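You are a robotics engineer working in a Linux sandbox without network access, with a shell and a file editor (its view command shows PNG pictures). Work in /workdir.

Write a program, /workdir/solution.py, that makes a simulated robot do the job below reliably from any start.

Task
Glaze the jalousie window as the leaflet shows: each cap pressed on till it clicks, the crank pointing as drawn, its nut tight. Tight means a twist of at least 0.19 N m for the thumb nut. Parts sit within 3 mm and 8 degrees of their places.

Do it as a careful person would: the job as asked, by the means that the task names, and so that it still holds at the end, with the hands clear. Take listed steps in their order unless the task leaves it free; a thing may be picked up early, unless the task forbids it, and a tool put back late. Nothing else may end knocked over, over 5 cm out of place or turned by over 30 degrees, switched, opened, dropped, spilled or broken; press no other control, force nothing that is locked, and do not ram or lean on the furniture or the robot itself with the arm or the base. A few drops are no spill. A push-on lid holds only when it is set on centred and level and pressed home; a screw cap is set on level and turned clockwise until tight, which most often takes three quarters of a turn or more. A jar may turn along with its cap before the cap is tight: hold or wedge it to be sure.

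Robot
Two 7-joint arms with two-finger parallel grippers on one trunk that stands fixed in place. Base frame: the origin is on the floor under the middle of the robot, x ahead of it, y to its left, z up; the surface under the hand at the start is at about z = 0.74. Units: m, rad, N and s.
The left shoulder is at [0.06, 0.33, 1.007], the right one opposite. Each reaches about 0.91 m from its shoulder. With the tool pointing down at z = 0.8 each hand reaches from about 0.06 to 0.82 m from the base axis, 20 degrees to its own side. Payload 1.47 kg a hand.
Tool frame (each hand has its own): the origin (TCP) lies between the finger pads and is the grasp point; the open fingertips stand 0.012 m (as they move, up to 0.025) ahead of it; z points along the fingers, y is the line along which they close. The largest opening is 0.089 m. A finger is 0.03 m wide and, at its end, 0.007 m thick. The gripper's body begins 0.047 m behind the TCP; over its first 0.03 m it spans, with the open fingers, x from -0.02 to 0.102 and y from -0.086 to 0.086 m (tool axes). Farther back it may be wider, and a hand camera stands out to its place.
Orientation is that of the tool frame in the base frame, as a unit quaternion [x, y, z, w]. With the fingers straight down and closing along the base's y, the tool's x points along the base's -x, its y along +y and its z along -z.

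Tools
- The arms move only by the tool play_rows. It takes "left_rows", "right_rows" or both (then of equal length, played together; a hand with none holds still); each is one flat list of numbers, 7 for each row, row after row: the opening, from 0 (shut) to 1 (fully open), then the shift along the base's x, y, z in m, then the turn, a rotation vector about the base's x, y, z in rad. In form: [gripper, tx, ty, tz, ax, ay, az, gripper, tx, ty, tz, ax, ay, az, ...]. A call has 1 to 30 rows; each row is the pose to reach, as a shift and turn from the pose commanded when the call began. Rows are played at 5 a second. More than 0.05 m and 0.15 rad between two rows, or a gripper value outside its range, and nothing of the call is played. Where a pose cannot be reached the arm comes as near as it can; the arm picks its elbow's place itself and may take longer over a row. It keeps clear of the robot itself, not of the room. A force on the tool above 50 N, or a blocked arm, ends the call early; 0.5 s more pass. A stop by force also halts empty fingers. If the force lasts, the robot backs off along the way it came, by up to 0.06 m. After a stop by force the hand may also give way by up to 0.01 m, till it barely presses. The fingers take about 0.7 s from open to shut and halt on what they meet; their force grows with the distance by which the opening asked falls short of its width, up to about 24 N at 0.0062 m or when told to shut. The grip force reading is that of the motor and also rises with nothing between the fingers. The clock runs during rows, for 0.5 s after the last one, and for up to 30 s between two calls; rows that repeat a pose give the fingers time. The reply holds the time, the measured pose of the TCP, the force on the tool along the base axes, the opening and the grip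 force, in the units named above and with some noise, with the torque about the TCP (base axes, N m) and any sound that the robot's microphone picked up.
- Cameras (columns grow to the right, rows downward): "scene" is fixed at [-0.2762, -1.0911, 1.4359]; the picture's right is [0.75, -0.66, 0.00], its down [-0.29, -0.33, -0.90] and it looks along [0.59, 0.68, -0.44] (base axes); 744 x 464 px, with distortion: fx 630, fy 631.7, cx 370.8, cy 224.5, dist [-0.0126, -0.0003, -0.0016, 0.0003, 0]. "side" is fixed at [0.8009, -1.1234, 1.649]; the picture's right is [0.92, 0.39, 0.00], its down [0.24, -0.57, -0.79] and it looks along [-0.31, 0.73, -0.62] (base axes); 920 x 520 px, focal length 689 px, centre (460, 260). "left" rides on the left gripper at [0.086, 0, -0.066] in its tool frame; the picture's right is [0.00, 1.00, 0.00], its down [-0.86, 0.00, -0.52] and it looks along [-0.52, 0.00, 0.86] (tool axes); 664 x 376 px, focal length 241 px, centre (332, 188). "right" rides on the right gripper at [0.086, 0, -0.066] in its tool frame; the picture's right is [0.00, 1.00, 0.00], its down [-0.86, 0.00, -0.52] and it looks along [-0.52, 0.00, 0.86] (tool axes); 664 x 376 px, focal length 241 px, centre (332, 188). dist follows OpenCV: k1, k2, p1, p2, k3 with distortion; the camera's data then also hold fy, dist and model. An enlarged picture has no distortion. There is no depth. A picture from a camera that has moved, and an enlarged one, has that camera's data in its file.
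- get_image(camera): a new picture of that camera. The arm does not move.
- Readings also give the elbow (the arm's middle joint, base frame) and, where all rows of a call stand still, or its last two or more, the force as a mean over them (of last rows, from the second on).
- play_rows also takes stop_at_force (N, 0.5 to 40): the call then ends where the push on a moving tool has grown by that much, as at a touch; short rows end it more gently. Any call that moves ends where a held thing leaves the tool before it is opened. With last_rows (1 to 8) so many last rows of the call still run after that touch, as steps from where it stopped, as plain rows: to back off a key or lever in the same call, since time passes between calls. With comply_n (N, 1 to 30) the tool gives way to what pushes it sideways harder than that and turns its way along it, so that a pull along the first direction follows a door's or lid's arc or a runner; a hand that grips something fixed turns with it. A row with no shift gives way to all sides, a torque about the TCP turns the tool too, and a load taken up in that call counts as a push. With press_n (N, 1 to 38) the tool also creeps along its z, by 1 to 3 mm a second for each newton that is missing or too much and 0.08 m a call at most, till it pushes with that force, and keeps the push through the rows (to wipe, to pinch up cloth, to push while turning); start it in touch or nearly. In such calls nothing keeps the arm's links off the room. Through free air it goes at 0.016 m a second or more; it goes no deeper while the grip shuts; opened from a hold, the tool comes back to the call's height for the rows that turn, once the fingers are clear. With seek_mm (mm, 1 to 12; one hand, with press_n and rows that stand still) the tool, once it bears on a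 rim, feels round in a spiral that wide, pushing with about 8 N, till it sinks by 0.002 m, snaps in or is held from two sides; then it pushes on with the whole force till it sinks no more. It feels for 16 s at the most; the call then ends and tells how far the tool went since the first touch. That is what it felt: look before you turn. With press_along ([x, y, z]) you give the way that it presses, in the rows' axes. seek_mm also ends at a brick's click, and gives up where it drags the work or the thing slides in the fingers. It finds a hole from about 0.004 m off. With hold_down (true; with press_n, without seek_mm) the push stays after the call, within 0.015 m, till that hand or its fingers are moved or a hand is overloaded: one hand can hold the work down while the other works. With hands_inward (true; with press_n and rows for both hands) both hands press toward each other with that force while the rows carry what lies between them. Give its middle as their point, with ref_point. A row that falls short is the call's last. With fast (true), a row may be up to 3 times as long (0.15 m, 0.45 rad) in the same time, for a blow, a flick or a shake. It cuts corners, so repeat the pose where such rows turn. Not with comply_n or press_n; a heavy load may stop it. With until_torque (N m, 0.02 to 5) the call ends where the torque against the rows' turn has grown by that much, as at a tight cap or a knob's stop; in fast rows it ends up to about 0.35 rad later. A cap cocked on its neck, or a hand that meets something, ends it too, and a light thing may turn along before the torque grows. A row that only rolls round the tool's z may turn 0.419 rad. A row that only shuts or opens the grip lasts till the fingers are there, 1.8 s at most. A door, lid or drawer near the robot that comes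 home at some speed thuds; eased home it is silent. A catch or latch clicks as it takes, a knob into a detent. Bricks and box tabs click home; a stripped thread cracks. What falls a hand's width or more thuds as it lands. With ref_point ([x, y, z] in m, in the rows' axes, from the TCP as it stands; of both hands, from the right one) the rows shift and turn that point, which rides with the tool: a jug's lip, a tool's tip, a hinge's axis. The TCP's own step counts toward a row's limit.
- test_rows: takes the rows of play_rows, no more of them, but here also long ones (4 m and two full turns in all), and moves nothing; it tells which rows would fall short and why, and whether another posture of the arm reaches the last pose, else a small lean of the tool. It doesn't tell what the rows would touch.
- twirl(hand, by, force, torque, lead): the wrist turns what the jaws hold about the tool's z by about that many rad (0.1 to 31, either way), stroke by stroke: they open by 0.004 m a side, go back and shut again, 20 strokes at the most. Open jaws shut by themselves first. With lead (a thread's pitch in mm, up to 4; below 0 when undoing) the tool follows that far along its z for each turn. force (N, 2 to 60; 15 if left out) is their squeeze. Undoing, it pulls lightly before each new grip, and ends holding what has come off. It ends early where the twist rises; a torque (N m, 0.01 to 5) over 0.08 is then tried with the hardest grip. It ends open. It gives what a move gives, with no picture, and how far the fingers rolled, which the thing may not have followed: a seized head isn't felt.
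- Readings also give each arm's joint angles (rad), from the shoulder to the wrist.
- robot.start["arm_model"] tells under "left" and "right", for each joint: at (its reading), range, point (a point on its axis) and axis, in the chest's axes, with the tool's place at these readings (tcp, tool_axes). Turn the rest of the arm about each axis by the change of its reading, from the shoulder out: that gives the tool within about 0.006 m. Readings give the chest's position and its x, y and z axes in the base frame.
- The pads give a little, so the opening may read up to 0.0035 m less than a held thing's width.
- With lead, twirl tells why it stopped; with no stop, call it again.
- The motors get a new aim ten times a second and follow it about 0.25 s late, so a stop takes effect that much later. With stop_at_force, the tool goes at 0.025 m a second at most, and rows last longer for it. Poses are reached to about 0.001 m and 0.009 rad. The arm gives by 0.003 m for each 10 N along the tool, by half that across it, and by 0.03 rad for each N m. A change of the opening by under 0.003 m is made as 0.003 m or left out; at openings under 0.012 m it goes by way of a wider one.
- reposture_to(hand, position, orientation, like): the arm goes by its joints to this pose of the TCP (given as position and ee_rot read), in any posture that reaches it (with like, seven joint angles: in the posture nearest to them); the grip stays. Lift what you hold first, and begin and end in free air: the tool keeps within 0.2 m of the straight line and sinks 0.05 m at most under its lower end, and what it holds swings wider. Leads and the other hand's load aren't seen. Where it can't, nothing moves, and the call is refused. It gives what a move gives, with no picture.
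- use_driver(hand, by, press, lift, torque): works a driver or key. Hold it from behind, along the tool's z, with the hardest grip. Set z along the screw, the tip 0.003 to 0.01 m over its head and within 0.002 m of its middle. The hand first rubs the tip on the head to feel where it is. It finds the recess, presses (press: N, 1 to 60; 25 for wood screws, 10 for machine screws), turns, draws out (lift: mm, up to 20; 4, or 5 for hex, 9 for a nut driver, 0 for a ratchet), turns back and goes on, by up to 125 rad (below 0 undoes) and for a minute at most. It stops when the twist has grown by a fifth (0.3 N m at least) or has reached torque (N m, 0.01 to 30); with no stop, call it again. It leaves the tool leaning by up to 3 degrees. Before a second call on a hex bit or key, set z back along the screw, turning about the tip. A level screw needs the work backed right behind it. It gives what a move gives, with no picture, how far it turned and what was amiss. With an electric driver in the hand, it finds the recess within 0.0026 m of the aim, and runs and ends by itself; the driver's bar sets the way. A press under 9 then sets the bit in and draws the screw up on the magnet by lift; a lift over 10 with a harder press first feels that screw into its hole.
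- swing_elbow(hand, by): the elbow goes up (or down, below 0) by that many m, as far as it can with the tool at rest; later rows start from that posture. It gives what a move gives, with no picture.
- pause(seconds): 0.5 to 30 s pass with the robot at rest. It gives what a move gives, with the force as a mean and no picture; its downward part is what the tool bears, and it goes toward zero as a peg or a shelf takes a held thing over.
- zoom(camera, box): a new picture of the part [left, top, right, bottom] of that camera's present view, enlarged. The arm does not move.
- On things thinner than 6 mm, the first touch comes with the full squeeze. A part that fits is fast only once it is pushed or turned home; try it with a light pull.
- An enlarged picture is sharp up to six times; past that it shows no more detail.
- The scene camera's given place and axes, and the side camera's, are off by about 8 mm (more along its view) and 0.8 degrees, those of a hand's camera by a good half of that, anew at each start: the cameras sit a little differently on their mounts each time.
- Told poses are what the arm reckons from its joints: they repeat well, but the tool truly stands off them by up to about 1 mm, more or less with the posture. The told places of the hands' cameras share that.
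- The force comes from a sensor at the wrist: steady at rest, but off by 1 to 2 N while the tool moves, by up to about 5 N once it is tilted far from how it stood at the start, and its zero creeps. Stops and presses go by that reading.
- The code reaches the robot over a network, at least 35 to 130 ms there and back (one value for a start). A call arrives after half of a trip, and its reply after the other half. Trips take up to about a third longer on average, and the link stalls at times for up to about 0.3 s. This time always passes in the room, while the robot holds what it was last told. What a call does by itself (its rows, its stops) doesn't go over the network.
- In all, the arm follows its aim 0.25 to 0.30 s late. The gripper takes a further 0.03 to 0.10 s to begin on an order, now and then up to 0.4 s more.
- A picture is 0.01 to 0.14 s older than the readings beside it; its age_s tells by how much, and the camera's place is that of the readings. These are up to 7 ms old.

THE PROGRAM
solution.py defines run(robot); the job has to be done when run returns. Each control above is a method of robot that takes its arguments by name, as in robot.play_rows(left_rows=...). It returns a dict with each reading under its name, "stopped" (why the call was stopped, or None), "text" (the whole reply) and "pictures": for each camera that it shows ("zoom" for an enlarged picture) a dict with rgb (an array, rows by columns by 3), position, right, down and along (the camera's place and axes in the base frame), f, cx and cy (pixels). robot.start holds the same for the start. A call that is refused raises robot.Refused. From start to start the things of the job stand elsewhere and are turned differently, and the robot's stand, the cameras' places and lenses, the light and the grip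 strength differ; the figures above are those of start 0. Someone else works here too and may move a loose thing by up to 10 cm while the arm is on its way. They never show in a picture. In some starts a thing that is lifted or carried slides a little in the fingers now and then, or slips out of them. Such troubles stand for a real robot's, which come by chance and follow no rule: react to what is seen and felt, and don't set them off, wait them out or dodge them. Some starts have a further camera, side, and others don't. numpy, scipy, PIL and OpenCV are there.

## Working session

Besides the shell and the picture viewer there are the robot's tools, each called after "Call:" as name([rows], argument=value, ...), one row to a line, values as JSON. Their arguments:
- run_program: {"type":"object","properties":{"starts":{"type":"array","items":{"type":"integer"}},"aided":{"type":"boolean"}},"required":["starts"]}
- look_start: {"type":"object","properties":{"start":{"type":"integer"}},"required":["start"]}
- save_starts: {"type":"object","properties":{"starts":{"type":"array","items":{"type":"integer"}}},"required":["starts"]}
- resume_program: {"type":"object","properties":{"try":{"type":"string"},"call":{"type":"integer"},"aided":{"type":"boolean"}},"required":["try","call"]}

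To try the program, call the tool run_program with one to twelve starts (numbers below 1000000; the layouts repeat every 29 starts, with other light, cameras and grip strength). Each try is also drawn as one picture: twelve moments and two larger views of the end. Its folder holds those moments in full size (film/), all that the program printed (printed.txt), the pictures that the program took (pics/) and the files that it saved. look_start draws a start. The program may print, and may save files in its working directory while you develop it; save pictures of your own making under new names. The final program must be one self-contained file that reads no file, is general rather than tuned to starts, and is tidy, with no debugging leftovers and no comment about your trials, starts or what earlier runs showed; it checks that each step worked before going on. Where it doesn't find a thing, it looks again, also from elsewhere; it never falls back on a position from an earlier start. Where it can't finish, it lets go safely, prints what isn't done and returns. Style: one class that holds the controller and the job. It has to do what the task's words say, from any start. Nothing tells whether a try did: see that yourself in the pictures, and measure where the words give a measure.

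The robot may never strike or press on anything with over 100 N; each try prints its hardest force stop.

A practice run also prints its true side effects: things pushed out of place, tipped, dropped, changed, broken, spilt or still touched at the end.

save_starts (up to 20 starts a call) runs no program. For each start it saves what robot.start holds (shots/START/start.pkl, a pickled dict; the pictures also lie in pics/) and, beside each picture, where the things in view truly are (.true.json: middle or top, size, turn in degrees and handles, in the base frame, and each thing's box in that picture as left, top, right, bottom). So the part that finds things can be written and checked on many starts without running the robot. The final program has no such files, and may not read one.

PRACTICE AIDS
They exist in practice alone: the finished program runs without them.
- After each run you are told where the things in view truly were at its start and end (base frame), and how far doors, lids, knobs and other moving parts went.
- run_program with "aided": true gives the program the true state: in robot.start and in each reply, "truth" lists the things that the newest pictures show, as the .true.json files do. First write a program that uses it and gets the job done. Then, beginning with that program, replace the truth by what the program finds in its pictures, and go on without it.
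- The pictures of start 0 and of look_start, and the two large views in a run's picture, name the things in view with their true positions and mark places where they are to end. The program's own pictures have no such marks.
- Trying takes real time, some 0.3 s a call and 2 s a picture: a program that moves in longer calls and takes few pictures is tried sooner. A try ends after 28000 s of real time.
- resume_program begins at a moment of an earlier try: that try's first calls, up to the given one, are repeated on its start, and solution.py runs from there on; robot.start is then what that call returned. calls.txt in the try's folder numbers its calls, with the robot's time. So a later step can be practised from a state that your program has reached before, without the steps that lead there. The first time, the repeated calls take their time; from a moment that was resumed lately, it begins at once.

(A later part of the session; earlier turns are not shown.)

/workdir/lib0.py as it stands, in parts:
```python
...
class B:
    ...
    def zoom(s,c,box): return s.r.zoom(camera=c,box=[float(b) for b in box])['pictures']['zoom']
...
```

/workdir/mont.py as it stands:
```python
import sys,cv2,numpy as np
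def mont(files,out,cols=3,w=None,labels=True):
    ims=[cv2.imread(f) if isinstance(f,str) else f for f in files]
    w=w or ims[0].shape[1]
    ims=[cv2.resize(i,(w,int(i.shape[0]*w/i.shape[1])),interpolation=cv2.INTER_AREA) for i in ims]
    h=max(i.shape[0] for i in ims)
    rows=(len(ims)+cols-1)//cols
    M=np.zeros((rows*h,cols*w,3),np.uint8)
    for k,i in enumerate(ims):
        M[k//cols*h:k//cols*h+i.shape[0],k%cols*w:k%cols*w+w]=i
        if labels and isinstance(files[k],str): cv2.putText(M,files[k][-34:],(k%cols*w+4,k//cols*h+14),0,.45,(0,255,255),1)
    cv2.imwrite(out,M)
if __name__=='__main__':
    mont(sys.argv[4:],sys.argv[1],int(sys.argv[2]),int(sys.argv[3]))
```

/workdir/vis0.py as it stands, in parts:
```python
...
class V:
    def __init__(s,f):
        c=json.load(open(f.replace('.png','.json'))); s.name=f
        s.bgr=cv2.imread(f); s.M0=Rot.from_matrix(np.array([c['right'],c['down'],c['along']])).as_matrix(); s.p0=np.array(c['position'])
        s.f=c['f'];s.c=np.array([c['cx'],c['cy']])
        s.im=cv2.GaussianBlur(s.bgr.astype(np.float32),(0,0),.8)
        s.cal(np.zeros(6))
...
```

View /workdir/v/a.png

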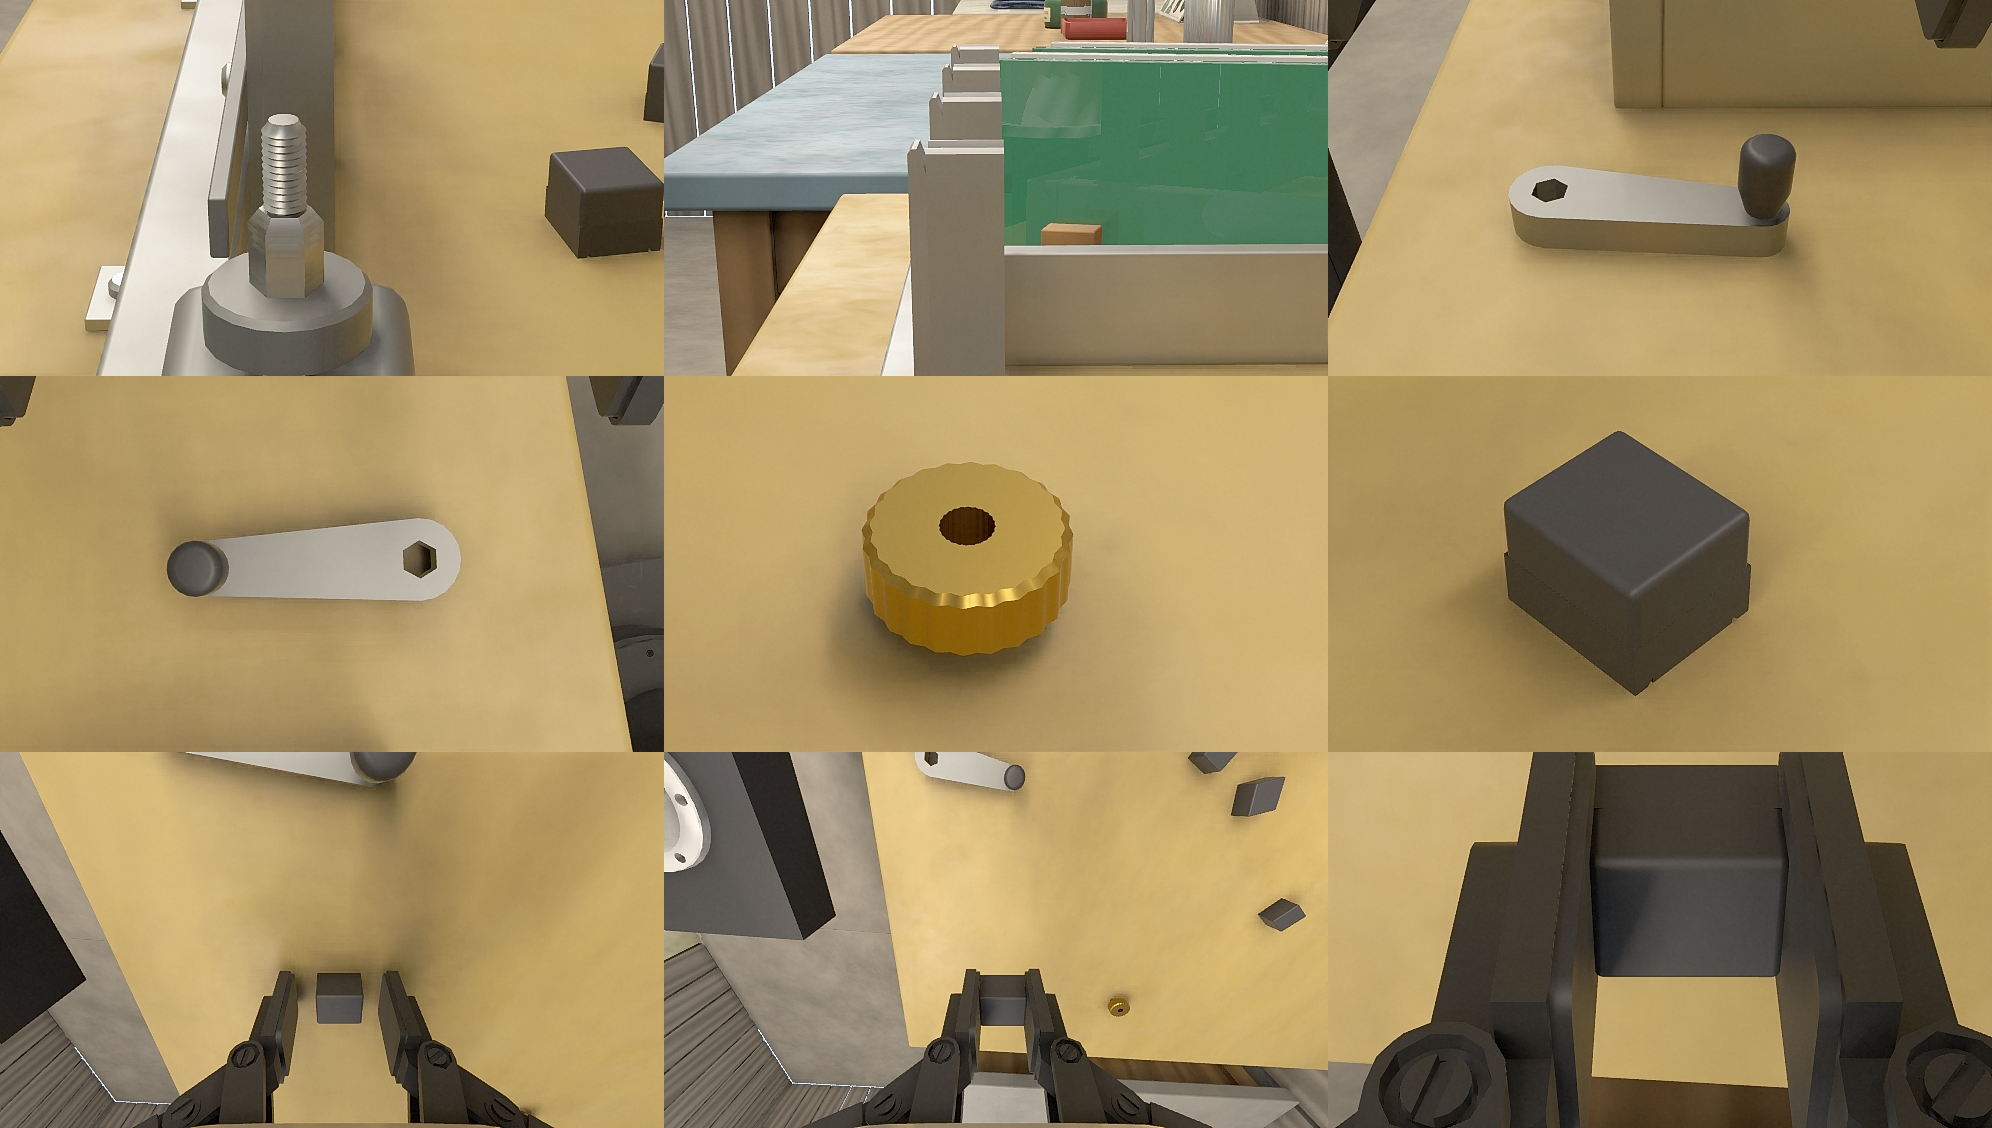

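View /workdir/v/b.png

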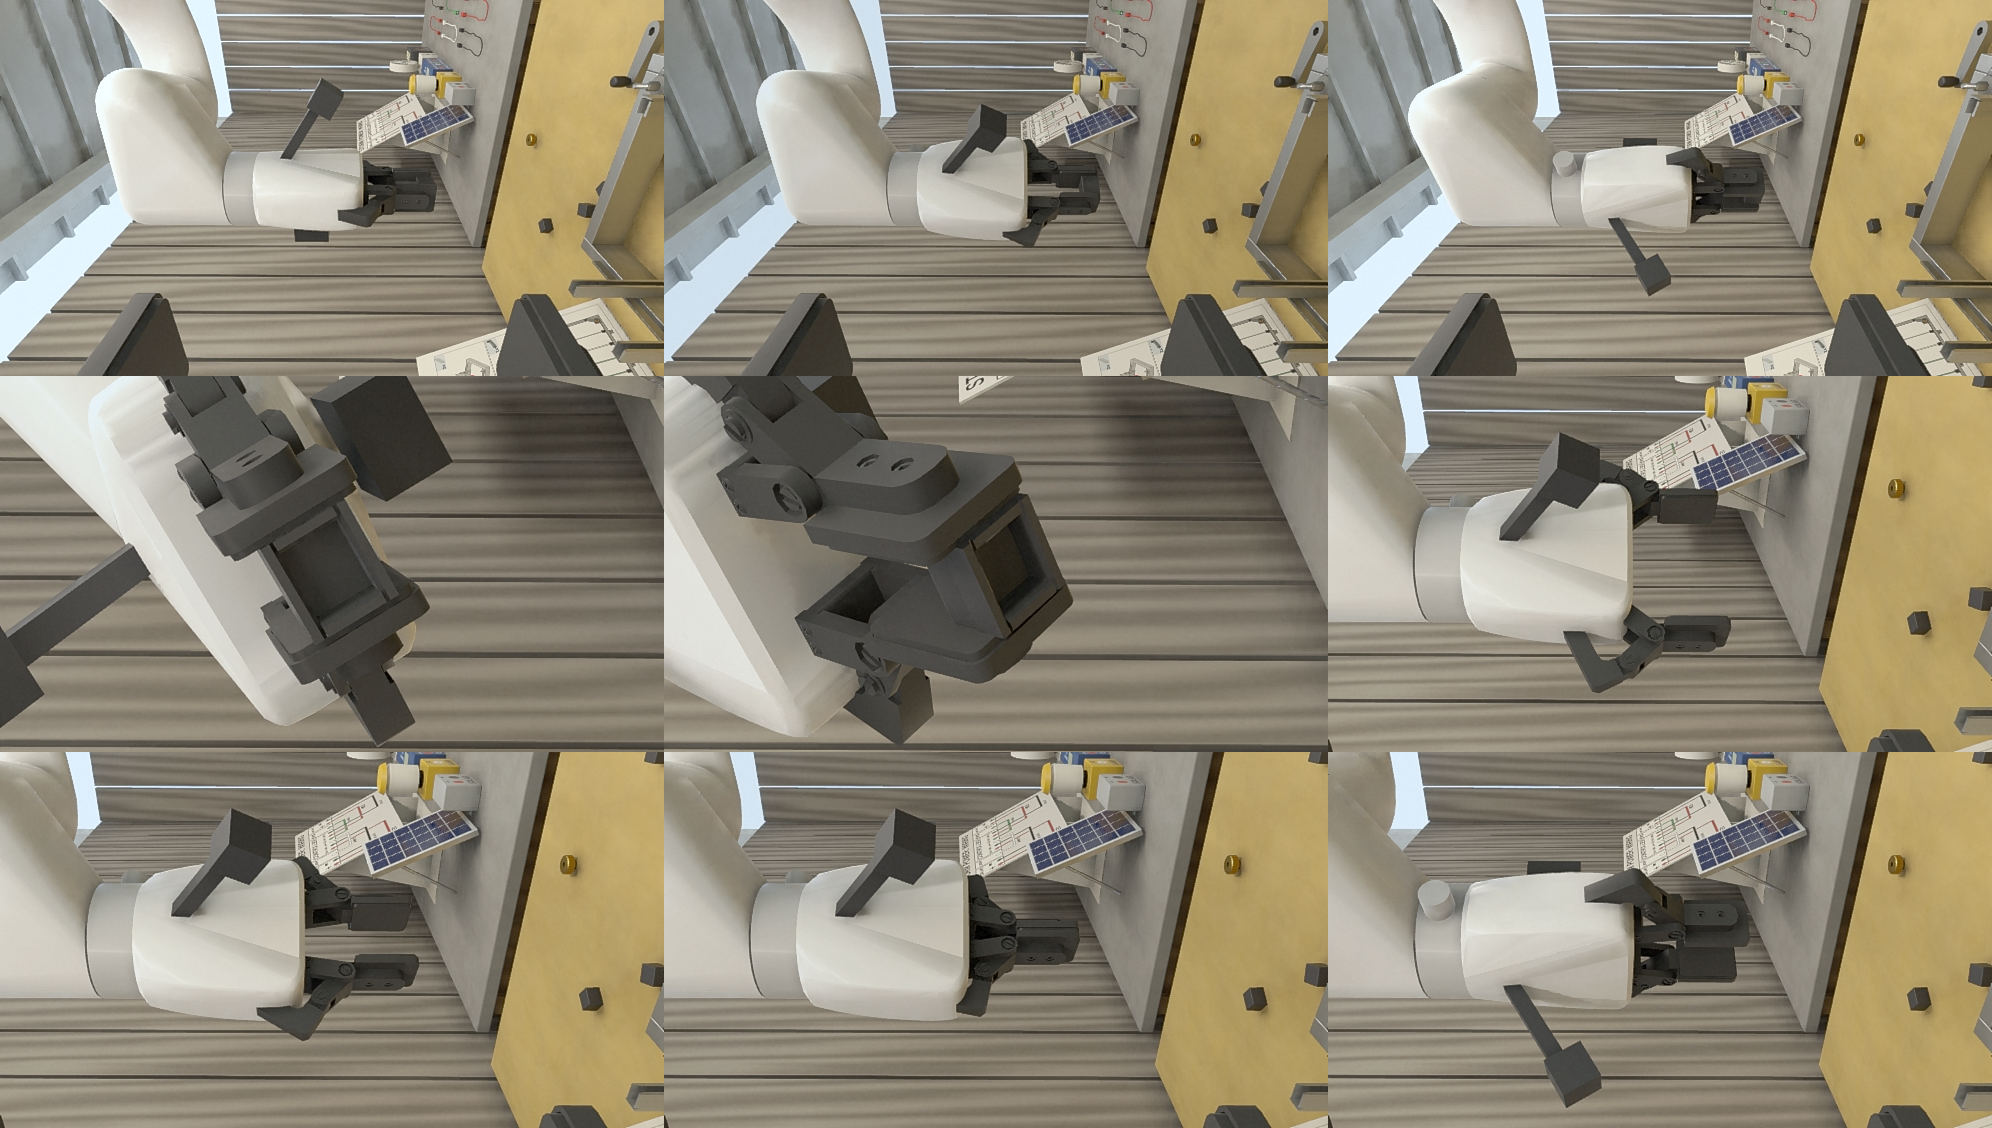

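```bash
mkdir -p /workdir/src; cd /workdir; cat > src/a_geom.py <<'E'
"""Glazes a jalousie window: slats, clip caps, crank and thumb nut, in the leaflet's order.

Everything is found by fitting solid models of the parts to the edges in the hand cameras' pictures.
The window frame also serves as the target on which both cameras are calibrated.
"""
from itertools import product
from types import SimpleNamespace as Record

import cv2
import numpy as np
from scipy.spatial.transform import Rotation

DEG = np.pi / 180
UP = np.array([0.0, 0.0, 1.0])


# ---------------------------------------------------------------- poses (4 x 4 matrices)

def turn(x=0.0, y=0.0, z=0.0):
    return Rotation.from_rotvec([x, y, z]).as_matrix()


def pose(position=(0, 0, 0), axes=np.eye(3)):
    result = np.eye(4)
    result[:3, :3], result[:3, 3] = axes, position
    return result


def shift(x=0.0, y=0.0, z=0.0):
    return pose((x, y, z))


def flat(x, y, z, yaw):
    return pose((x, y, z), turn(z=yaw))


def twist(six):
    return pose(six[:3], turn(*six[3:]))


def inverse(frame):
    return pose(-frame[:3, :3].T @ frame[:3, 3], frame[:3, :3].T)


def apply(frame, points):
    return np.asarray(points) @ frame[:3, :3].T + frame[:3, 3]


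def yaw_of(frame):
    return np.arctan2(frame[1, 0], frame[0, 0])


def lean_of(frame):
    return np.arccos(min(1.0, abs(frame[2, 2])))


def wrap(angle, period=2 * np.pi):
    return (angle + period / 2) % period - period / 2


def unit(vectors):
    return vectors / np.maximum(np.linalg.norm(vectors, axis=-1, keepdims=True), 1e-12)


def rotation_between(start, goal):
    return Rotation.from_matrix(goal[:3, :3] @ start[:3, :3].T).as_rotvec()


def between(start, goal, part):
    return pose(start[:3, 3] + part * (goal[:3, 3] - start[:3, 3]),
                turn(*part * rotation_between(start, goal)) @ start[:3, :3])


# ---------------------------------------------------------------- solid models

def loft(bottom, top):
    """The convex solid between two rings of corners."""
    bottom, top = np.array(bottom, float), np.array(top, float)
    middle = np.vstack([bottom, top]).mean(0)
    normals = np.vstack([np.cross(np.roll(bottom, -1, 0) - bottom, top - bottom),
                         np.cross(bottom[1] - bottom[0], bottom[2] - bottom[1]),
                         np.cross(top[1] - top[0], top[2] - top[1])])
    anchors = np.vstack([bottom, bottom[0], top[0]])
    normals = unit(normals) * np.sign(((anchors - middle) * normals).sum(1))[:, None]
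    return Record(bottom=bottom, top=top, normals=normals, offsets=(normals * anchors).sum(1))


def rectangle(xs, ys, z):
    return [(xs[0], ys[0], z), (xs[1], ys[0], z), (xs[1], ys[1], z), (xs[0], ys[1], z)]


def circle(x, y, z, radius, corners=16, phase=0.0):
    angles = phase + 2 * np.pi * np.arange(corners) / corners
    return np.c_[x + radius * np.cos(angles), y + radius * np.sin(angles), np.full(corners, z)]


def block(xs, ys, zs):
    return loft(rectangle(xs, ys, zs[0]), rectangle(xs, ys, zs[1]))


def rod(x, y, zs, radius, corners=16, phase=0.0):
    return loft(circle(x, y, zs[0], radius, corners, phase), circle(x, y, zs[1], radius, corners, phase))


def moved(frame, solids):
    return [loft(apply(frame, s.bottom), apply(frame, s.top)) for s in solids]


def depth_outside(solid, points):
    """How far each point lies outside the solid's faces (below zero inside it)."""
    return (points @ solid.normals.T - solid.offsets).max(-1)


def model(solids, spacing, lines=(), most=24):
    """Samples along the edges of solids, and along further lines (ring, normal) drawn on them."""
    edges = []
    for index, s in enumerate(solids):
        n = len(s.bottom)
        for i in range(n):
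            j = (i + 1) % n
            edges += [(s.bottom[i], s.bottom[j], s.normals[i], s.normals[n], index),
                      (s.top[i], s.top[j], s.normals[i], s.normals[n + 1], index),
                      (s.bottom[j], s.top[j], s.normals[i], s.normals[j], index)]
    for ring, normal in lines:
        edges += [(a, b, normal, normal, -1) for a, b in zip(ring, np.roll(ring, -1, 0))]
    rows = []
    for a, b, left, right, index in edges:
        length = np.linalg.norm(b - a)
        count = min(most, int(length / spacing + 0.7))
        rows += [[*(a + (b - a) * (k + 0.5) / count), *(b - a) / length, *left, *right, index] for k in range(count)]
    rows = np.array(rows)
    for index, s in enumerate(solids):
        rows = rows[(depth_outside(s, rows[:, :3]) > 1e-4) | np.isin(rows[:, 12], (index, -1))]
    left, right = rows[:, 6:9], rows[:, 9:12]
    return Record(solids=solids, points=rows[:, :3], tangents=rows[:, 3:6], left=left, right=right,
                  crease=((left * right).sum(1) < 0.6) | (rows[:, 12] < 0))


def blocked(points, eye, solids):
    """Which of the points have a solid between them and the eye."""
    hit = np.zeros(len(points), bool)
    for s in solids:
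        at_point = points @ s.normals.T - s.offsets + 1.5e-4
        rate = s.normals @ eye - s.offsets + 1.5e-4 - at_point
        crossing = -at_point / np.where(abs(rate) < 1e-12, 1e-12, rate)
        hit |= np.where(rate < 0, crossing, 0).max(1, initial=0) < np.where(rate >= 0, crossing, 1).min(1, initial=1)
    return hit
E
cat > dev.py <<'E'
import json,glob,sys,pickle,os
for f in sorted(glob.glob('/workdir/src/[a-d]_*.py')): exec(compile(open(f).read(),f,'exec'))
from mont import mont
np.set_printoptions(precision=4,suppress=True,linewidth=200)
def loadpic(f):
    c=json.load(open(f.replace('.png','.json'))); c['rgb']=cv2.imread(f)[...,::-1].copy(); return c
def overlay(v,items,scale=1,gamma=.8):
    im=(255*(v.rgb[...,::-1]/255.)**gamma).astype('uint8'); im=cv2.resize(im,None,fx=scale,fy=scale,interpolation=cv2.INTER_CUBIC)
    for m,T in items:
        i=visible(v,m,T)
        for u in project(v,apply(T,m.points[i])): cv2.circle(im,tuple((((u+.5)*scale-.5)*16).astype(int)),14,(0,0,255),-1,cv2.LINE_AA,4)
    return im
E
cat > src/c_fit.py <<'E'


# ---------------------------------------------------------------- pictures and edge fits

def make_view(picture, mount_error, opening=None):
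    """A picture with its camera; mount_error is the calibrated correction of the camera's place."""
    told = pose(picture["position"],
                Rotation.from_matrix(np.c_[picture["right"], picture["down"], picture["along"]]).as_matrix())
    rgb = np.asarray(picture["rgb"])
    tool = told @ inverse(CAMERA_MOUNT)
    return Record(rgb=rgb, smooth=cv2.GaussianBlur(np.sqrt(255.0 * rgb.astype(np.float32)), (0, 0), 0.8),
                  told=told, camera=told @ twist(mount_error), tool=tool, f=picture["f"],
                  centre=np.array([picture["cx"], picture["cy"]]) - 0.5, opening=opening,
                  screens=[] if opening is None else moved(tool, finger_solids(opening, 0.003)))


def project(view, points, camera=None):
    local = apply(inverse(view.camera if camera is None else camera), points)
    return local[..., :2] / np.maximum(local[..., 2:], 1e-3) * view.f + view.centre


def on_level(view, pixels, z):
    """Where the rays through these pixels meet the level z."""
    slopes = (np.asarray(pixels, float) - view.centre) / view.f
    rays = np.concatenate([slopes, np.ones_like(slopes[..., :1])], -1) @ view.camera[:3, :3].T
    return view.camera[:3, 3] + rays * (z - view.camera[2, 3]) / np.minimum(rays[..., 2:], -1e-3)


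def in_picture(view, pixels, margin=4):
    return ((pixels > margin) & (pixels < np.array(view.rgb.shape[1::-1]) - 1 - margin)).all(-1)


def visible(view, shape, place, screens=()):
    """The indices of the edge samples that show in the picture."""
    eye = apply(inverse(place), view.camera[:3, 3])
    sight = unit(eye - shape.points)
    left, right = (sight * shape.left).sum(1), (sight * shape.right).sum(1)
    seen = (left * right < 0) | (shape.crease & (np.minimum(left, right) > 0))
    index = np.flatnonzero(seen & in_picture(view, project(view, apply(place, shape.points))))
    index = index[~blocked(shape.points[index], eye, shape.solids)]
    return index[~blocked(apply(place, shape.points[index]), view.camera[:3, 3], [*view.screens, *screens])]


def edge_probe(view, shape, place, reach, screens=()):
    """Scans across each visible edge, reach metres to both sides, and keeps the contrast along the scan."""
    index = visible(view, shape, place, screens)
    if len(index) < 3:
        return None
    points = apply(place, shape.points[index])
    pixels = project(view, points)
    along = unit(project(view, points + 1e-4 * shape.tangents[index] @ place[:3, :3].T) - pixels)
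    across = np.c_[-along[:, 1], along[:, 0]]
    scale = view.f / apply(inverse(view.camera), points)[:, 2]
    half = int(2 * np.clip(reach * np.median(scale), 2.5, 60)) + 2
    steps = np.arange(-half, half + 1) / 2
    colours = 0
    for side in (-2, -1, 0, 1, 2):
        at = (pixels[:, None] + across[:, None] * steps[:, None] + side * along[:, None]).astype(np.float32)
        colours = colours + cv2.remap(view.smooth, at[..., 0], at[..., 1], cv2.INTER_LINEAR,
                                      borderMode=cv2.BORDER_REPLICATE) / 5
    contrast = np.linalg.norm(colours[:, 2:] - colours[:, :-2], axis=2)
    before, here, after = contrast[:, :-2], contrast[:, 1:-1], contrast[:, 2:]
    floor = max(1.5, 2.5 * np.percentile(contrast, 25))
    strength = np.where((here >= before) & (here > after), np.clip(here - floor, 0, None), 0)
    offsets = steps[2:-2] + 0.25 * np.clip((after - before) / np.maximum(2 * here - before - after, 1e-6), -1, 1)
    best = np.argsort(-strength, axis=1)[:, :6]
    strength = np.take_along_axis(strength, best, 1)
    return Record(view=view, index=index, points=shape.points[index], pixels=pixels, across=across, scale=scale,
                  offsets=np.take_along_axis(offsets, best, 1), strength=strength / (strength + 4))


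def edge_shift(probe, place, camera=None):
    """How many pixels each sample lies across its edge from where it was probed."""
    return ((project(probe.view, apply(place, probe.points), camera) - probe.pixels) * probe.across).sum(1)


def edge_match(probe, shifts, tolerance):
    """For each sample, the miss in pixels to its likeliest edge in the picture, the spread allowed and the merit."""
    spread = np.maximum(tolerance * probe.scale, 0.6)
    miss = shifts[..., None] - probe.offsets
    merit = probe.strength / (1 + (miss / spread[:, None]) ** 2) ** 2
    best = merit.argmax(-1)[..., None]
    return np.take_along_axis(miss, best, -1)[..., 0], spread, merit.max(-1)


def solve(shifts_at, probes, values, sigmas, tolerances, centre=None):
    """Robust Gauss-Newton fit of values to the probed edges; sigmas tie the values to centre."""
    values, sigmas = np.array(values, float), np.asarray(sigmas, float)
    centre = np.zeros(len(values)) if centre is None else centre
    base = np.concatenate(shifts_at(values))
    slopes = np.array([np.concatenate(shifts_at(values + 1e-5 * e)) - base for e in np.eye(len(values))]).T / 1e-5
    cuts = np.cumsum([len(p.points) for p in probes])[:-1]
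    step = np.zeros(len(values))
    for tolerance in np.repeat(tolerances, 4):
        matches = [edge_match(p, s, tolerance) for p, s in zip(probes, np.split(base + slopes @ step, cuts))]
        miss, spread, merit = (np.concatenate(m) for m in zip(*matches))
        weight = 0.2 * merit / spread ** 2
        normal = slopes.T @ (slopes * weight[:, None]) + np.diag(sigmas ** -2)
        step -= np.linalg.solve(normal, slopes.T @ (weight * miss) + (values + step - centre) / sigmas ** 2)
    return values + step, merit.mean()
E
cat > src/b_parts.py <<'E'

CAMERA_MOUNT = pose((0.0864, 0.0, -0.0662), np.array([[0, -0.8562, -0.5167], [1, 0, 0], [0, -0.5167, 0.8562]]))
def finger_solids(w,m): return []
E
cat > fitdim.py <<'E'
from dev import *
P0=dict(x=.4655,y=-.002,a=0,z=.74,W=.129,L=.2136,bw=.015,ew=.014,H=.045,cy=-.1,cs=.087,cz=.118,bi=.1105,t=.0015,g=.0034,fl=.0013,bf=.0008,lh=.006,bz=.0003,bwid=.0065,cf=.096,c0=.012,sx=-.1026,sy=-.174,sz=.08,sr=.003,hz=.066,hr=.005,kz=.055,kr=.011,k0=.049)
def solids(p):
    q=Record(**p);S=[]
    for s in(-1,1):
        S+=[block((s*q.W,s*(q.W-q.bw)),(-q.L,q.L),(0,q.H)),block((-q.W+q.bw,q.W-q.bw),(s*q.L,s*(q.L-q.ew)),(0,q.H))]
        for k in range(4):
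            y=q.cy+k*q.cs;zl=q.cz-q.lh
            S+=[block((s*q.bi,s*(q.bi+q.t)),(y-q.g-q.t,y+q.g+q.t),(q.c0,zl)),
                loft(rectangle((s*q.bi,s*(q.bi+q.t)),(y-q.bwid,y+q.bwid),zl),rectangle((s*(q.bi+q.bf),s*(q.bi+q.t+q.bf)),(y-q.bwid,y+q.bwid),q.cz+q.bz))]
            for u in(-1,1):
                a=(y+u*q.g,y+u*(q.g+q.t));b=(y+u*(q.g+q.fl),y+u*(q.g+q.t+q.fl));xs=(s*q.cf,s*q.bi)
                S+=[block(xs,a,(q.c0,zl)),loft(rectangle(xs,a,zl),rectangle(xs,b,q.cz))]
    S+=[rod(q.sx,q.sy,(q.hz,q.sz),q.sr),rod(q.sx,q.sy,(q.kz,q.hz),q.hr,6),rod(q.sx,q.sy,(q.k0,q.kz),q.kr,24)]
    return S
if __name__=='__main__':
    p=dict(P0);k=np.array([-.0032,0,0,0,0,0.])
    if len(sys.argv)>1: p,k=pickle.load(open('dim.pkl','rb'))
    files=[f for r in('004','005') for f in sorted(glob.glob(f'runs/{r}_start0/pics/*zoom.png'))]+['runs/006_start0/pics/005_zoom.png','runs/006_start0/pics/006_zoom.png']
    views=[make_view(loadpic(f),k) for f in files]
    def bind(S,m):
        # each sample as a blend of two corners
        C=np.vstack([np.vstack([s.bottom,s.top]) for s in S]);E=[];o=0
        for s in S:
            n=len(s.bottom)
            for i in range(n): j=(i+1)%n;E+=[(o+i,o+j),(o+n+i,o+n+j),(o+j,o+n+j)]
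            o+=2*n
        E=np.array(E);A=C[E[:,0]];Dv=C[E[:,1]]-A
        t=np.clip(((m.points[:,None]-A)*Dv).sum(2)/(Dv*Dv).sum(1),0,1);d=np.linalg.norm(m.points[:,None]-A-t[...,None]*Dv,axis=2);e=d.argmin(1)
        return E[e],t[np.arange(len(e)),e][:,None]
    stages=[(3,.004,[.002,.001],0),(12,.003,[.0015,.001],0),(12,.002,[.001,.0006],0),(99,.002,[.0008,.0005],1),(99,.0015,[.0005,.0003],1),(99,.001,[.0003,.0002],1),(99,.001,[.0003,.0002],1)]
    for nf,reach,tol,perview in stages[(3 if len(sys.argv)>1 else 0):]:
        free=[f for f in list(P0)[:nf+1] if f not in('z',)]+(['sx','sy'] if nf==12 else [])
        S=solids(p);m=model(S,.003,most=40);E,t=bind(S,m)
        for v in views: v.camera=v.told@twist(k); v.screens=moved(v.tool,[block((-.025,.025),(s*.04,s*.085),(-.08,.016)) for s in(-1,1)])
        pr=[x for x in(edge_probe(v,m,flat(p['x'],p['y'],p['z'],p['a']),reach) for v in views) if x]
        def sh(x):
            q={**p,**{f:p[f]+d for f,d in zip(free,x)}};C=np.vstack([np.vstack([s.bottom,s.top]) for s in solids(q)]);P=C[E[:,0]]*(1-t)+C[E[:,1]]*t
            T=flat(q['x'],q['y'],q['z'],q['a']);K=twist(k+x[-6:]);o=[]
            for a in pr: a.points=P[a.index];o.append(edge_shift(a,T,a.view.told@K))
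            return o
        x,mer=solve(sh,pr,np.zeros(len(free)+6),[.003]*len(free)+[.003]*3+[.006]*3,tol)
        p={**p,**{f:p[f]+d for f,d in zip(free,x)}};k=k+x[-6:]
        print(reach,round(mer,3),k*1e3)
    print({a:round(float(b)*1e3,2) for a,b in p.items()})
    pickle.dump((p,k),open('dim.pkl','wb'))
    for v in views: v.camera=v.told@twist(k)
    m=model(solids(p),.003,most=40)
    mont([overlay(views[i],[(m,flat(p['x'],p['y'],p['z'],p['a']))]) for i in(0,4,32,39,49,-2)],'v/a.png',2,664)
E
time python3 fitdim.py
```

```text
0.004 0.387 [-3.7009 -2.124  -1.0324 -6.1825  0.4493  3.0144]
0.003 0.421 [-3.1833 -1.8486 -2.8252 -6.2195 -1.5753  3.307 ]
0.002 0.308 [-3.31   -1.8263 -3.0939 -6.3807 -1.1828  2.8421]
0.002 0.281 [-3.1854 -1.7955 -3.5871 -6.4517 -1.7433  2.4461]
0.0015 0.202 [-3.0483 -1.8123 -3.9421 -6.5867 -2.5105  2.2778]
0.001 0.16 [-2.9669 -1.8131 -4.0207 -6.6555 -3.0024  2.2323]
0.001 0.163 [-2.9256 -1.7992 -4.0566 -6.6378 -3.1391  2.0651]
{'x': 465.63, 'y': -2.93, 'a': 1.66, 'z': 740.0, 'W': 130.4, 'L': 215.89, 'bw': 16.0, 'ew': 15.32, 'H': 45.38, 'cy': -101.69, 'cs': 87.76, 'cz': 119.74, 'bi': 111.96, 't': 1.38, 'g': 3.4, 'fl': 1.27, 'bf': -0.33, 'lh': 4.24, 'bz': 0.18, 'bwid': 6.25, 'cf': 96.29, 'c0': 8.92, 'sx': -102.71, 'sy': -174.02, 'sz': 80.3, 'sr': 3.33, 'hz': 66.39, 'hr': 5.7, 'kz': 54.8, 'kr': 11.2, 'k0': 51.31}
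real	0m7.384s
user	0m7.576s
sys	0m0.724s
```

View /workdir/v/a.png

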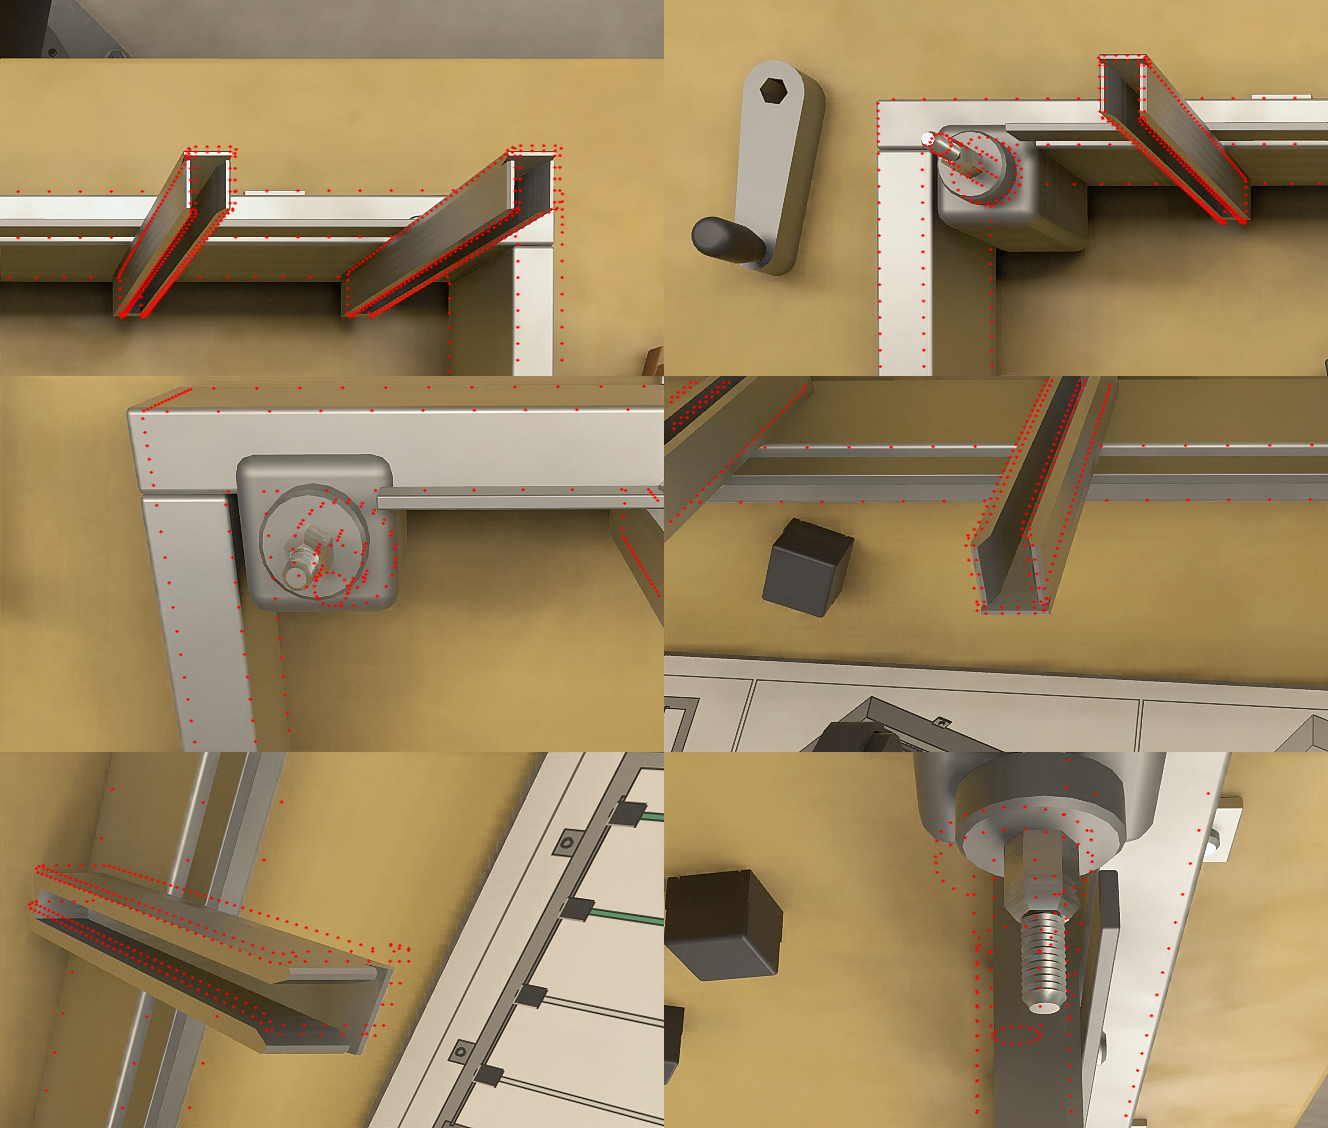

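```bash
cd /workdir; cat > t1.py <<'E'
from dev import *
files=[f for r in('004','005') for f in sorted(glob.glob(f'runs/{r}_start0/pics/*zoom.png'))]+['runs/006_start0/pics/005_zoom.png','runs/006_start0/pics/006_zoom.png']
F=lambda n:f'runs/004_start0/pics/{n:03d}_zoom.png'
def tri(obs,k):
    A=np.zeros((3,3));b=np.zeros(3);L=[]
    for f,u,v in obs:
        w=make_view(loadpic(f),k);d=unit(w.camera[:3,:3]@[*((np.array([u,v])-w.centre)/w.f),1])
        Q=np.eye(3)-np.outer(d,d);A+=Q;b+=Q@w.camera[:3,3];L.append((Q,w.camera[:3,3]))
    X=np.linalg.solve(A,b); return X,np.array([1e3*Q@(X-p) for Q,p in L])
O=dict(c3a=[(F(4),184,151),(F(12),167,175)],c4b=[(F(4),555,151),(F(12),597,172)],fc=[(F(4),553,195),(F(12),626,22)],fc2=[(F(8),213,101),(F(16),146,68),(files[32],128,33)],sp=[(F(8),264,138),(F(16),249,196),(files[32],295,202),(files[-2],381,256),(F(23),76,370),(F(31),316,255)],c1a=[(F(8),435,55),(F(16),436,219)])
from scipy.optimize import least_squares
if __name__=='__main__':
    s=least_squares(lambda k:np.r_[np.concatenate([tri(o,k)[1].ravel() for o in O.values()]),k[:3]/.004*.3,k[3:]/.008*.3],np.zeros(6),x_scale=1e-3)
    print(s.x*1e3)
    for n,o in O.items():
        X,r=tri(o,s.x);print(n,X,np.linalg.norm(r,axis=1).round(2))
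E
python3 t1.py
```

```text
[ 18.005  -13.5368  57.4905  30.9117 -80.3506 -90.5279]
c3a [0.351  0.0491 0.8476] [3.02 3.02]
c4b [0.3463 0.1248 0.846 ] [0.02 0.02]
fc [0.3303 0.1517 0.7905] [0.9 0.9]
fc2 [ 0.3489 -0.2033  0.7837] [1.86 2.78 1.75]
sp [ 0.3625 -0.1711  0.7996] [ 4.74 13.87  6.11 13.86 26.83 19.15]
c1a [ 0.3614 -0.0946  0.8503] [4.07 4.07]
```

```bash
cd /workdir; sed -i 's/(F(23),76,370)/(F(21),404,369)/' t1.py; python3 t1.py
```

```text
[ -5.3781  -0.9111 -11.6422  -4.8046   1.6915   0.7948]
c3a [0.3505 0.0646 0.8602] [0.88 0.88]
c4b [0.3501 0.1684 0.8605] [1.18 1.18]
fc [0.3323 0.2165 0.7839] [1.12 1.12]
fc2 [ 0.3333 -0.226   0.7832] [0.09 0.44 0.49]
sp [ 0.3602 -0.186   0.8203] [0.58 0.55 0.9  0.84 1.58 0.55]
c1a [ 0.3511 -0.1144  0.8622] [0.2 0.2]
```

```bash
cd /workdir; cat > t2.py <<'E'
from dev import *
T=json.load(open('shots/0/pics/000_right.true.json'))['things']
caps=[flat(t['centre'][0],t['centre'][1],.74,t['yaw']*DEG) for t in T if t['name']=='clip cap']
cap=model([block((-.0097,.0097),(-.0112,.0112),(0,.017))],.003)
files=[f for r in('004','005') for f in sorted(glob.glob(f'runs/{r}_start0/pics/*.png')) if ('right' in f or 'zoom' in f) and '000_' not in f]
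k=np.array([-.0032,0,0,0,0,0.]);views=[make_view(loadpic(f),k) for f in files]
d=np.zeros((8,3))
p,_=pickle.load(open('dim.pkl','rb'));import fitdim
fr=moved(flat(p['x'],p['y'],.74,0),fitdim.solids(p))
for reach,tol in[(.008,[.004,.002]),(.004,[.002,.001]),(.003,[.001,.0005]),(.002,[.0005])]:
    pr=[];who=[]
    for v in views:
        v.camera=v.told@twist(k); v.screens=moved(v.tool,[block((-.025,.025),(s*.04,s*.085),(-.08,.016)) for s in(-1,1)])
        for i,c in enumerate(caps):
            x=edge_probe(v,cap,c@flat(d[i,0],d[i,1],0,d[i,2]),reach,fr)
            if x and len(x.index)>15: pr.append(x);who.append(i)
    def sh(x):
        e=x[6:].reshape(8,3);K=twist(x[:6])
        return [edge_shift(a,caps[i]@flat(e[i,0],e[i,1],0,e[i,2]),a.view.told@K) for a,i in zip(pr,who)]
    x,mer=solve(sh,pr,np.r_[k,d.ravel()],[.005]*3+[.01]*3+[.00005,.00005,.005]*8,tol)
    k=x[:6];d=x[6:].reshape(8,3);print(mer,k*1e3,len(pr))
print(d.T*1e3)
pickle.dump(k,open('k.pkl','wb'))
# per picture residual shift
for f,v in zip(files,views):
    if 'right' not in f: continue
    q=[(a,i) for a,i in zip(pr,who) if np.allclose(a.view.told,v.told,atol=4e-4)]
    if not q: continue
    x,mer=solve(lambda x:[edge_shift(a,shift(*x)@caps[i]@flat(d[i,0],d[i,1],0,d[i,2]),a.view.told@twist(k)) for a,i in q],[a for a,i in q],np.zeros(3),[.003]*3,[.001,.0005])
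    print(f,len(q),(x*1e3).round(2),round(mer,2))
E
python3 t2.py
```

```text
0.5879700299027593 [-3.8211 -0.3222 -8.7179 -4.2245 -2.6192  4.6595] 102
0.4717660144631433 [-3.2298 -0.4667 -9.1564 -4.7145 -4.4486  4.0786] 104
0.38775061337572614 [-3.1915 -0.5225 -9.1534 -4.8904 -4.6192  4.0864] 104
0.3849445859450263 [-3.1764 -0.5235 -9.1522 -4.915  -4.6755  4.1363] 104
[[-0.0192  0.0305  0.0011  0.0154 -0.0166  0.0164 -0.0052  0.0077]
 [-0.045   0.0136  0.0103  0.0056  0.0092  0.0163  0.0258  0.0379]
 [ 0.2126  0.1265  0.0443  0.0123  0.072   0.1585 -0.0117  0.1553]]
runs/004_start0/pics/003_right.png 5 [-1.65  0.53 -1.24] 0.51
runs/004_start0/pics/011_right.png 6 [-0.02  0.84  0.21] 0.62
runs/004_start0/pics/018_right.png 6 [ 0.06 -0.16  0.87] 0.52
runs/004_start0/pics/026_right.png 8 [-1.62  1.4  -0.99] 0.58
runs/004_start0/pics/033_right.png 8 [-1.13  1.67 -0.83] 0.56
runs/004_start0/pics/041_right.png 4 [1.05 0.15 0.48] 0.61
runs/005_start0/pics/003_right.png 7 [0.52 0.8  0.43] 0.63
runs/005_start0/pics/010_right.png 7 [-0.04  0.28 -0.01] 0.56
runs/005_start0/pics/016_right.png 5 [-0.43  0.    0.85] 0.57
runs/005_start0/pics/022_right.png 11 [ 0.2  -0.06  0.31] 0.53
runs/005_start0/pics/031_right.png 4 [0.32 0.92 0.65] 0.6
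runs/005_start0/pics/039_right.png 10 [-0.02  0.48  0.12] 0.58
runs/005_start0/pics/045_right.png 4 [-0.03  0.99  0.23] 0.64
runs/005_start0/pics/052_right.png 3 [0.89 1.27 0.88] 0.58
runs/005_start0/pics/058_right.png 2 [0.32 0.78 0.56] 0.4
```

```bash
cd /workdir; python3 - <<'E'
from t1 import *
k=pickle.load(open('k.pkl','rb'))
for n,o in O.items():
    X,r=tri(o,k);print(n,X,np.linalg.norm(r,axis=1).round(2))
E
python3 - <<'E'
s=open('/workdir/fitdim.py').read()
s=s.replace("x=.4655,y=-.002,a=0,z=.74,W=.129,L=.2136,bw=.015,ew=.014,H=.045,cy=-.1,cs=.087,cz=.118,bi=.1105","x=.4655,y=-.003,a=0,z=.74,W=.1315,L=.219,bw=.016,ew=.015,H=.045,cy=-.102,cs=.089,cz=.121,bi=.112").replace("sx=-.1026,sy=-.174","sx=-.1045,sy=-.180").replace("cf=.096,","cf=.097,")
s=s.replace("k=np.array([-.0032,0,0,0,0,0.])","k=pickle.load(open('k.pkl','rb'))")
s=s.replace("    def bind","""    G=[];grp=[]
    for v in views:
        for i,g in enumerate(G):
            if np.allclose(g,v.told,atol=1e-3): grp.append(i);break
        else: grp.append(len(G));G.append(v.told)
    for v,g in zip(views,grp): v.g=g
    e=np.zeros((len(G),6));print(len(G))
    cam=lambda v,k,e:v.told@twist(k)@twist(e[v.g])
    def bind""")
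s=s.replace("v.camera=v.told@twist(k)","v.camera=cam(v,k,e)").replace("K=twist(k+x[-6:]);o=[]","o=[];kk=x[nq:nq+6];ee=x[nq+6:].reshape(-1,6)").replace("a.view.told@K","cam(a.view,kk,ee)")
s=s.replace("x,mer=solve(sh,pr,np.zeros(len(free)+6),[.003]*len(free)+[.003]*3+[.006]*3,tol)","nq=len(free);x,mer=solve(sh,pr,np.r_[np.zeros(nq),k,e.ravel()],[.003]*nq+[.0003]*3+[.001]*3+([.0004]*3+[.001]*3)*len(G),tol,np.r_[np.zeros(nq),k0,e.ravel()*0])")
s=s.replace("k=k+x[-6:]","k=x[nq:nq+6];e=x[nq+6:].reshape(-1,6)").replace("    if len(sys.argv)>1: p,k","    k0=k\n    if len(sys.argv)>1: p,k")
s=s.replace("(12,.003,[.0015,.001],0),","(12,.005,[.003,.002],0),(12,.004,[.002,.001],0),(12,.003,[.0015,.001],0),(99,.003,[.0015,.001],0),")
s=s.replace("    pickle.dump((p,k)","    print((e*1e3).round(1))\n    pickle.dump((p,k)")
open('/workdir/fitdim.py','w').write(s)
E
time python3 fitdim.py
```

```text
c3a [0.3521 0.065  0.8596] [0.97 0.97]
c4b [0.3523 0.1677 0.8598] [1.42 1.42]
fc [0.3349 0.2149 0.7841] [1.51 1.51]
fc2 [ 0.3337 -0.2242  0.7838] [0.15 0.13 0.02]
sp [ 0.3602 -0.1846  0.8204] [0.33 0.64 0.56 0.46 1.77 1.09]
c1a [ 0.3518 -0.113   0.8618] [0.21 0.21]
21
0.004 0.475 [-3.0165 -0.4886 -8.5108 -4.6774 -4.316   4.0531]
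0.005 0.671 [-2.972  -0.3326 -8.7586 -4.7226 -4.0937  3.9476]
0.004 0.519 [-2.9775 -0.2495 -8.678  -4.4207 -4.1208  4.0189]
0.003 0.518 [-2.9893 -0.2388 -8.5944 -4.2896 -4.1203  4.0438]
0.003 0.558 [-2.9827 -0.395  -8.8917 -3.9667 -3.9517  3.856 ]
0.002 0.46 [-2.969  -0.3592 -8.8185 -3.7394 -3.8786  3.8789]
0.002 0.557 [-2.8759 -0.4451 -8.7134 -3.7325 -4.0073  3.5296]
0.0015 0.524 [-2.826  -0.432  -8.5861 -3.4813 -4.2167  3.2295]
0.001 0.493 [-2.7904 -0.44   -8.507  -3.3859 -4.3964  3.1791]
0.001 0.495 [-2.7885 -0.4415 -8.5049 -3.3937 -4.4139  3.2156]
{'x': 465.49, 'y': -1.84, 'a': -0.84, 'z': 740.0, 'W': 132.16, 'L': 222.46, 'bw': 16.41, 'ew': 19.05, 'H': 43.88, 'cy': -104.92, 'cs': 89.14, 'cz': 121.66, 'bi': 114.44, 't': -0.0, 'g': 3.45, 'fl': 2.37, 'bf': -1.38, 'lh': 3.37, 'bz': 0.8, 'bwid': 6.55, 'cf': 98.09, 'c0': 6.07, 'sx': -105.22, 'sy': -183.07, 'sz': 78.84, 'sr': 3.03, 'hz': 65.3, 'hr': 5.22, 'kz': 54.71, 'kr': 12.03, 'k0': 47.7}
[[ 0.5 -0.2 -0.5  0.1  1.1  0.1]
 [-0.3  0.1  0.2 -0.1 -0.8 -0.2]
 [-0.2 -0.2  0.5  0.6 -0.9 -1. ]
 [ 0.1  0.  -0.1  0.3 -0.3 -0.1]
 [ 0.1 -0.   0.   0.1  0.1 -0.2]
 [-0.4 -0.1 -0.2 -0.4 -0.1 -1.3]
 [ 0.   0.2 -0.  -0.4 -0.   0.2]
 [ 0.2 -0.   0.1 -0.2  1.2  0.8]
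 [ 0.2 -0.1 -0.1  0.2  0.6 -0.2]
 [ 0.2  0.1 -0.   0.4 -0.1  1.3]
 [ 0.2  0.  -0.  -0.   0.5  0.1]
 [-0.2 -0.1 -0.2  0.5 -0.9  0.2]
 [ 0.3 -0.1 -0.1  0.1 -0.1  0.2]
 [ 0.4  0.2  0.1  0.2 -0.4 -0.5]
 [-0.2  0.   0.1  0.2 -0.2  0.1]
 [-0.1  0.2  0.4 -0.2 -0.5  0.2]
 [ 0.1  0.   0.2 -0.9 -0.6 -0.2]
 [-0.2 -0.2 -0.3  0.6  0.6 -0.1]
 [ 0.3  0.2  0.6 -0.3  0.3  0.7]
 [ 0.   0.3  0.3  0.7  0.6  0. ]
 [-0.5 -0.3  0.2 -0.   0.2 -0.9]]
real	0m21.984s
user	0m23.401s
sys	0m0.913s
```

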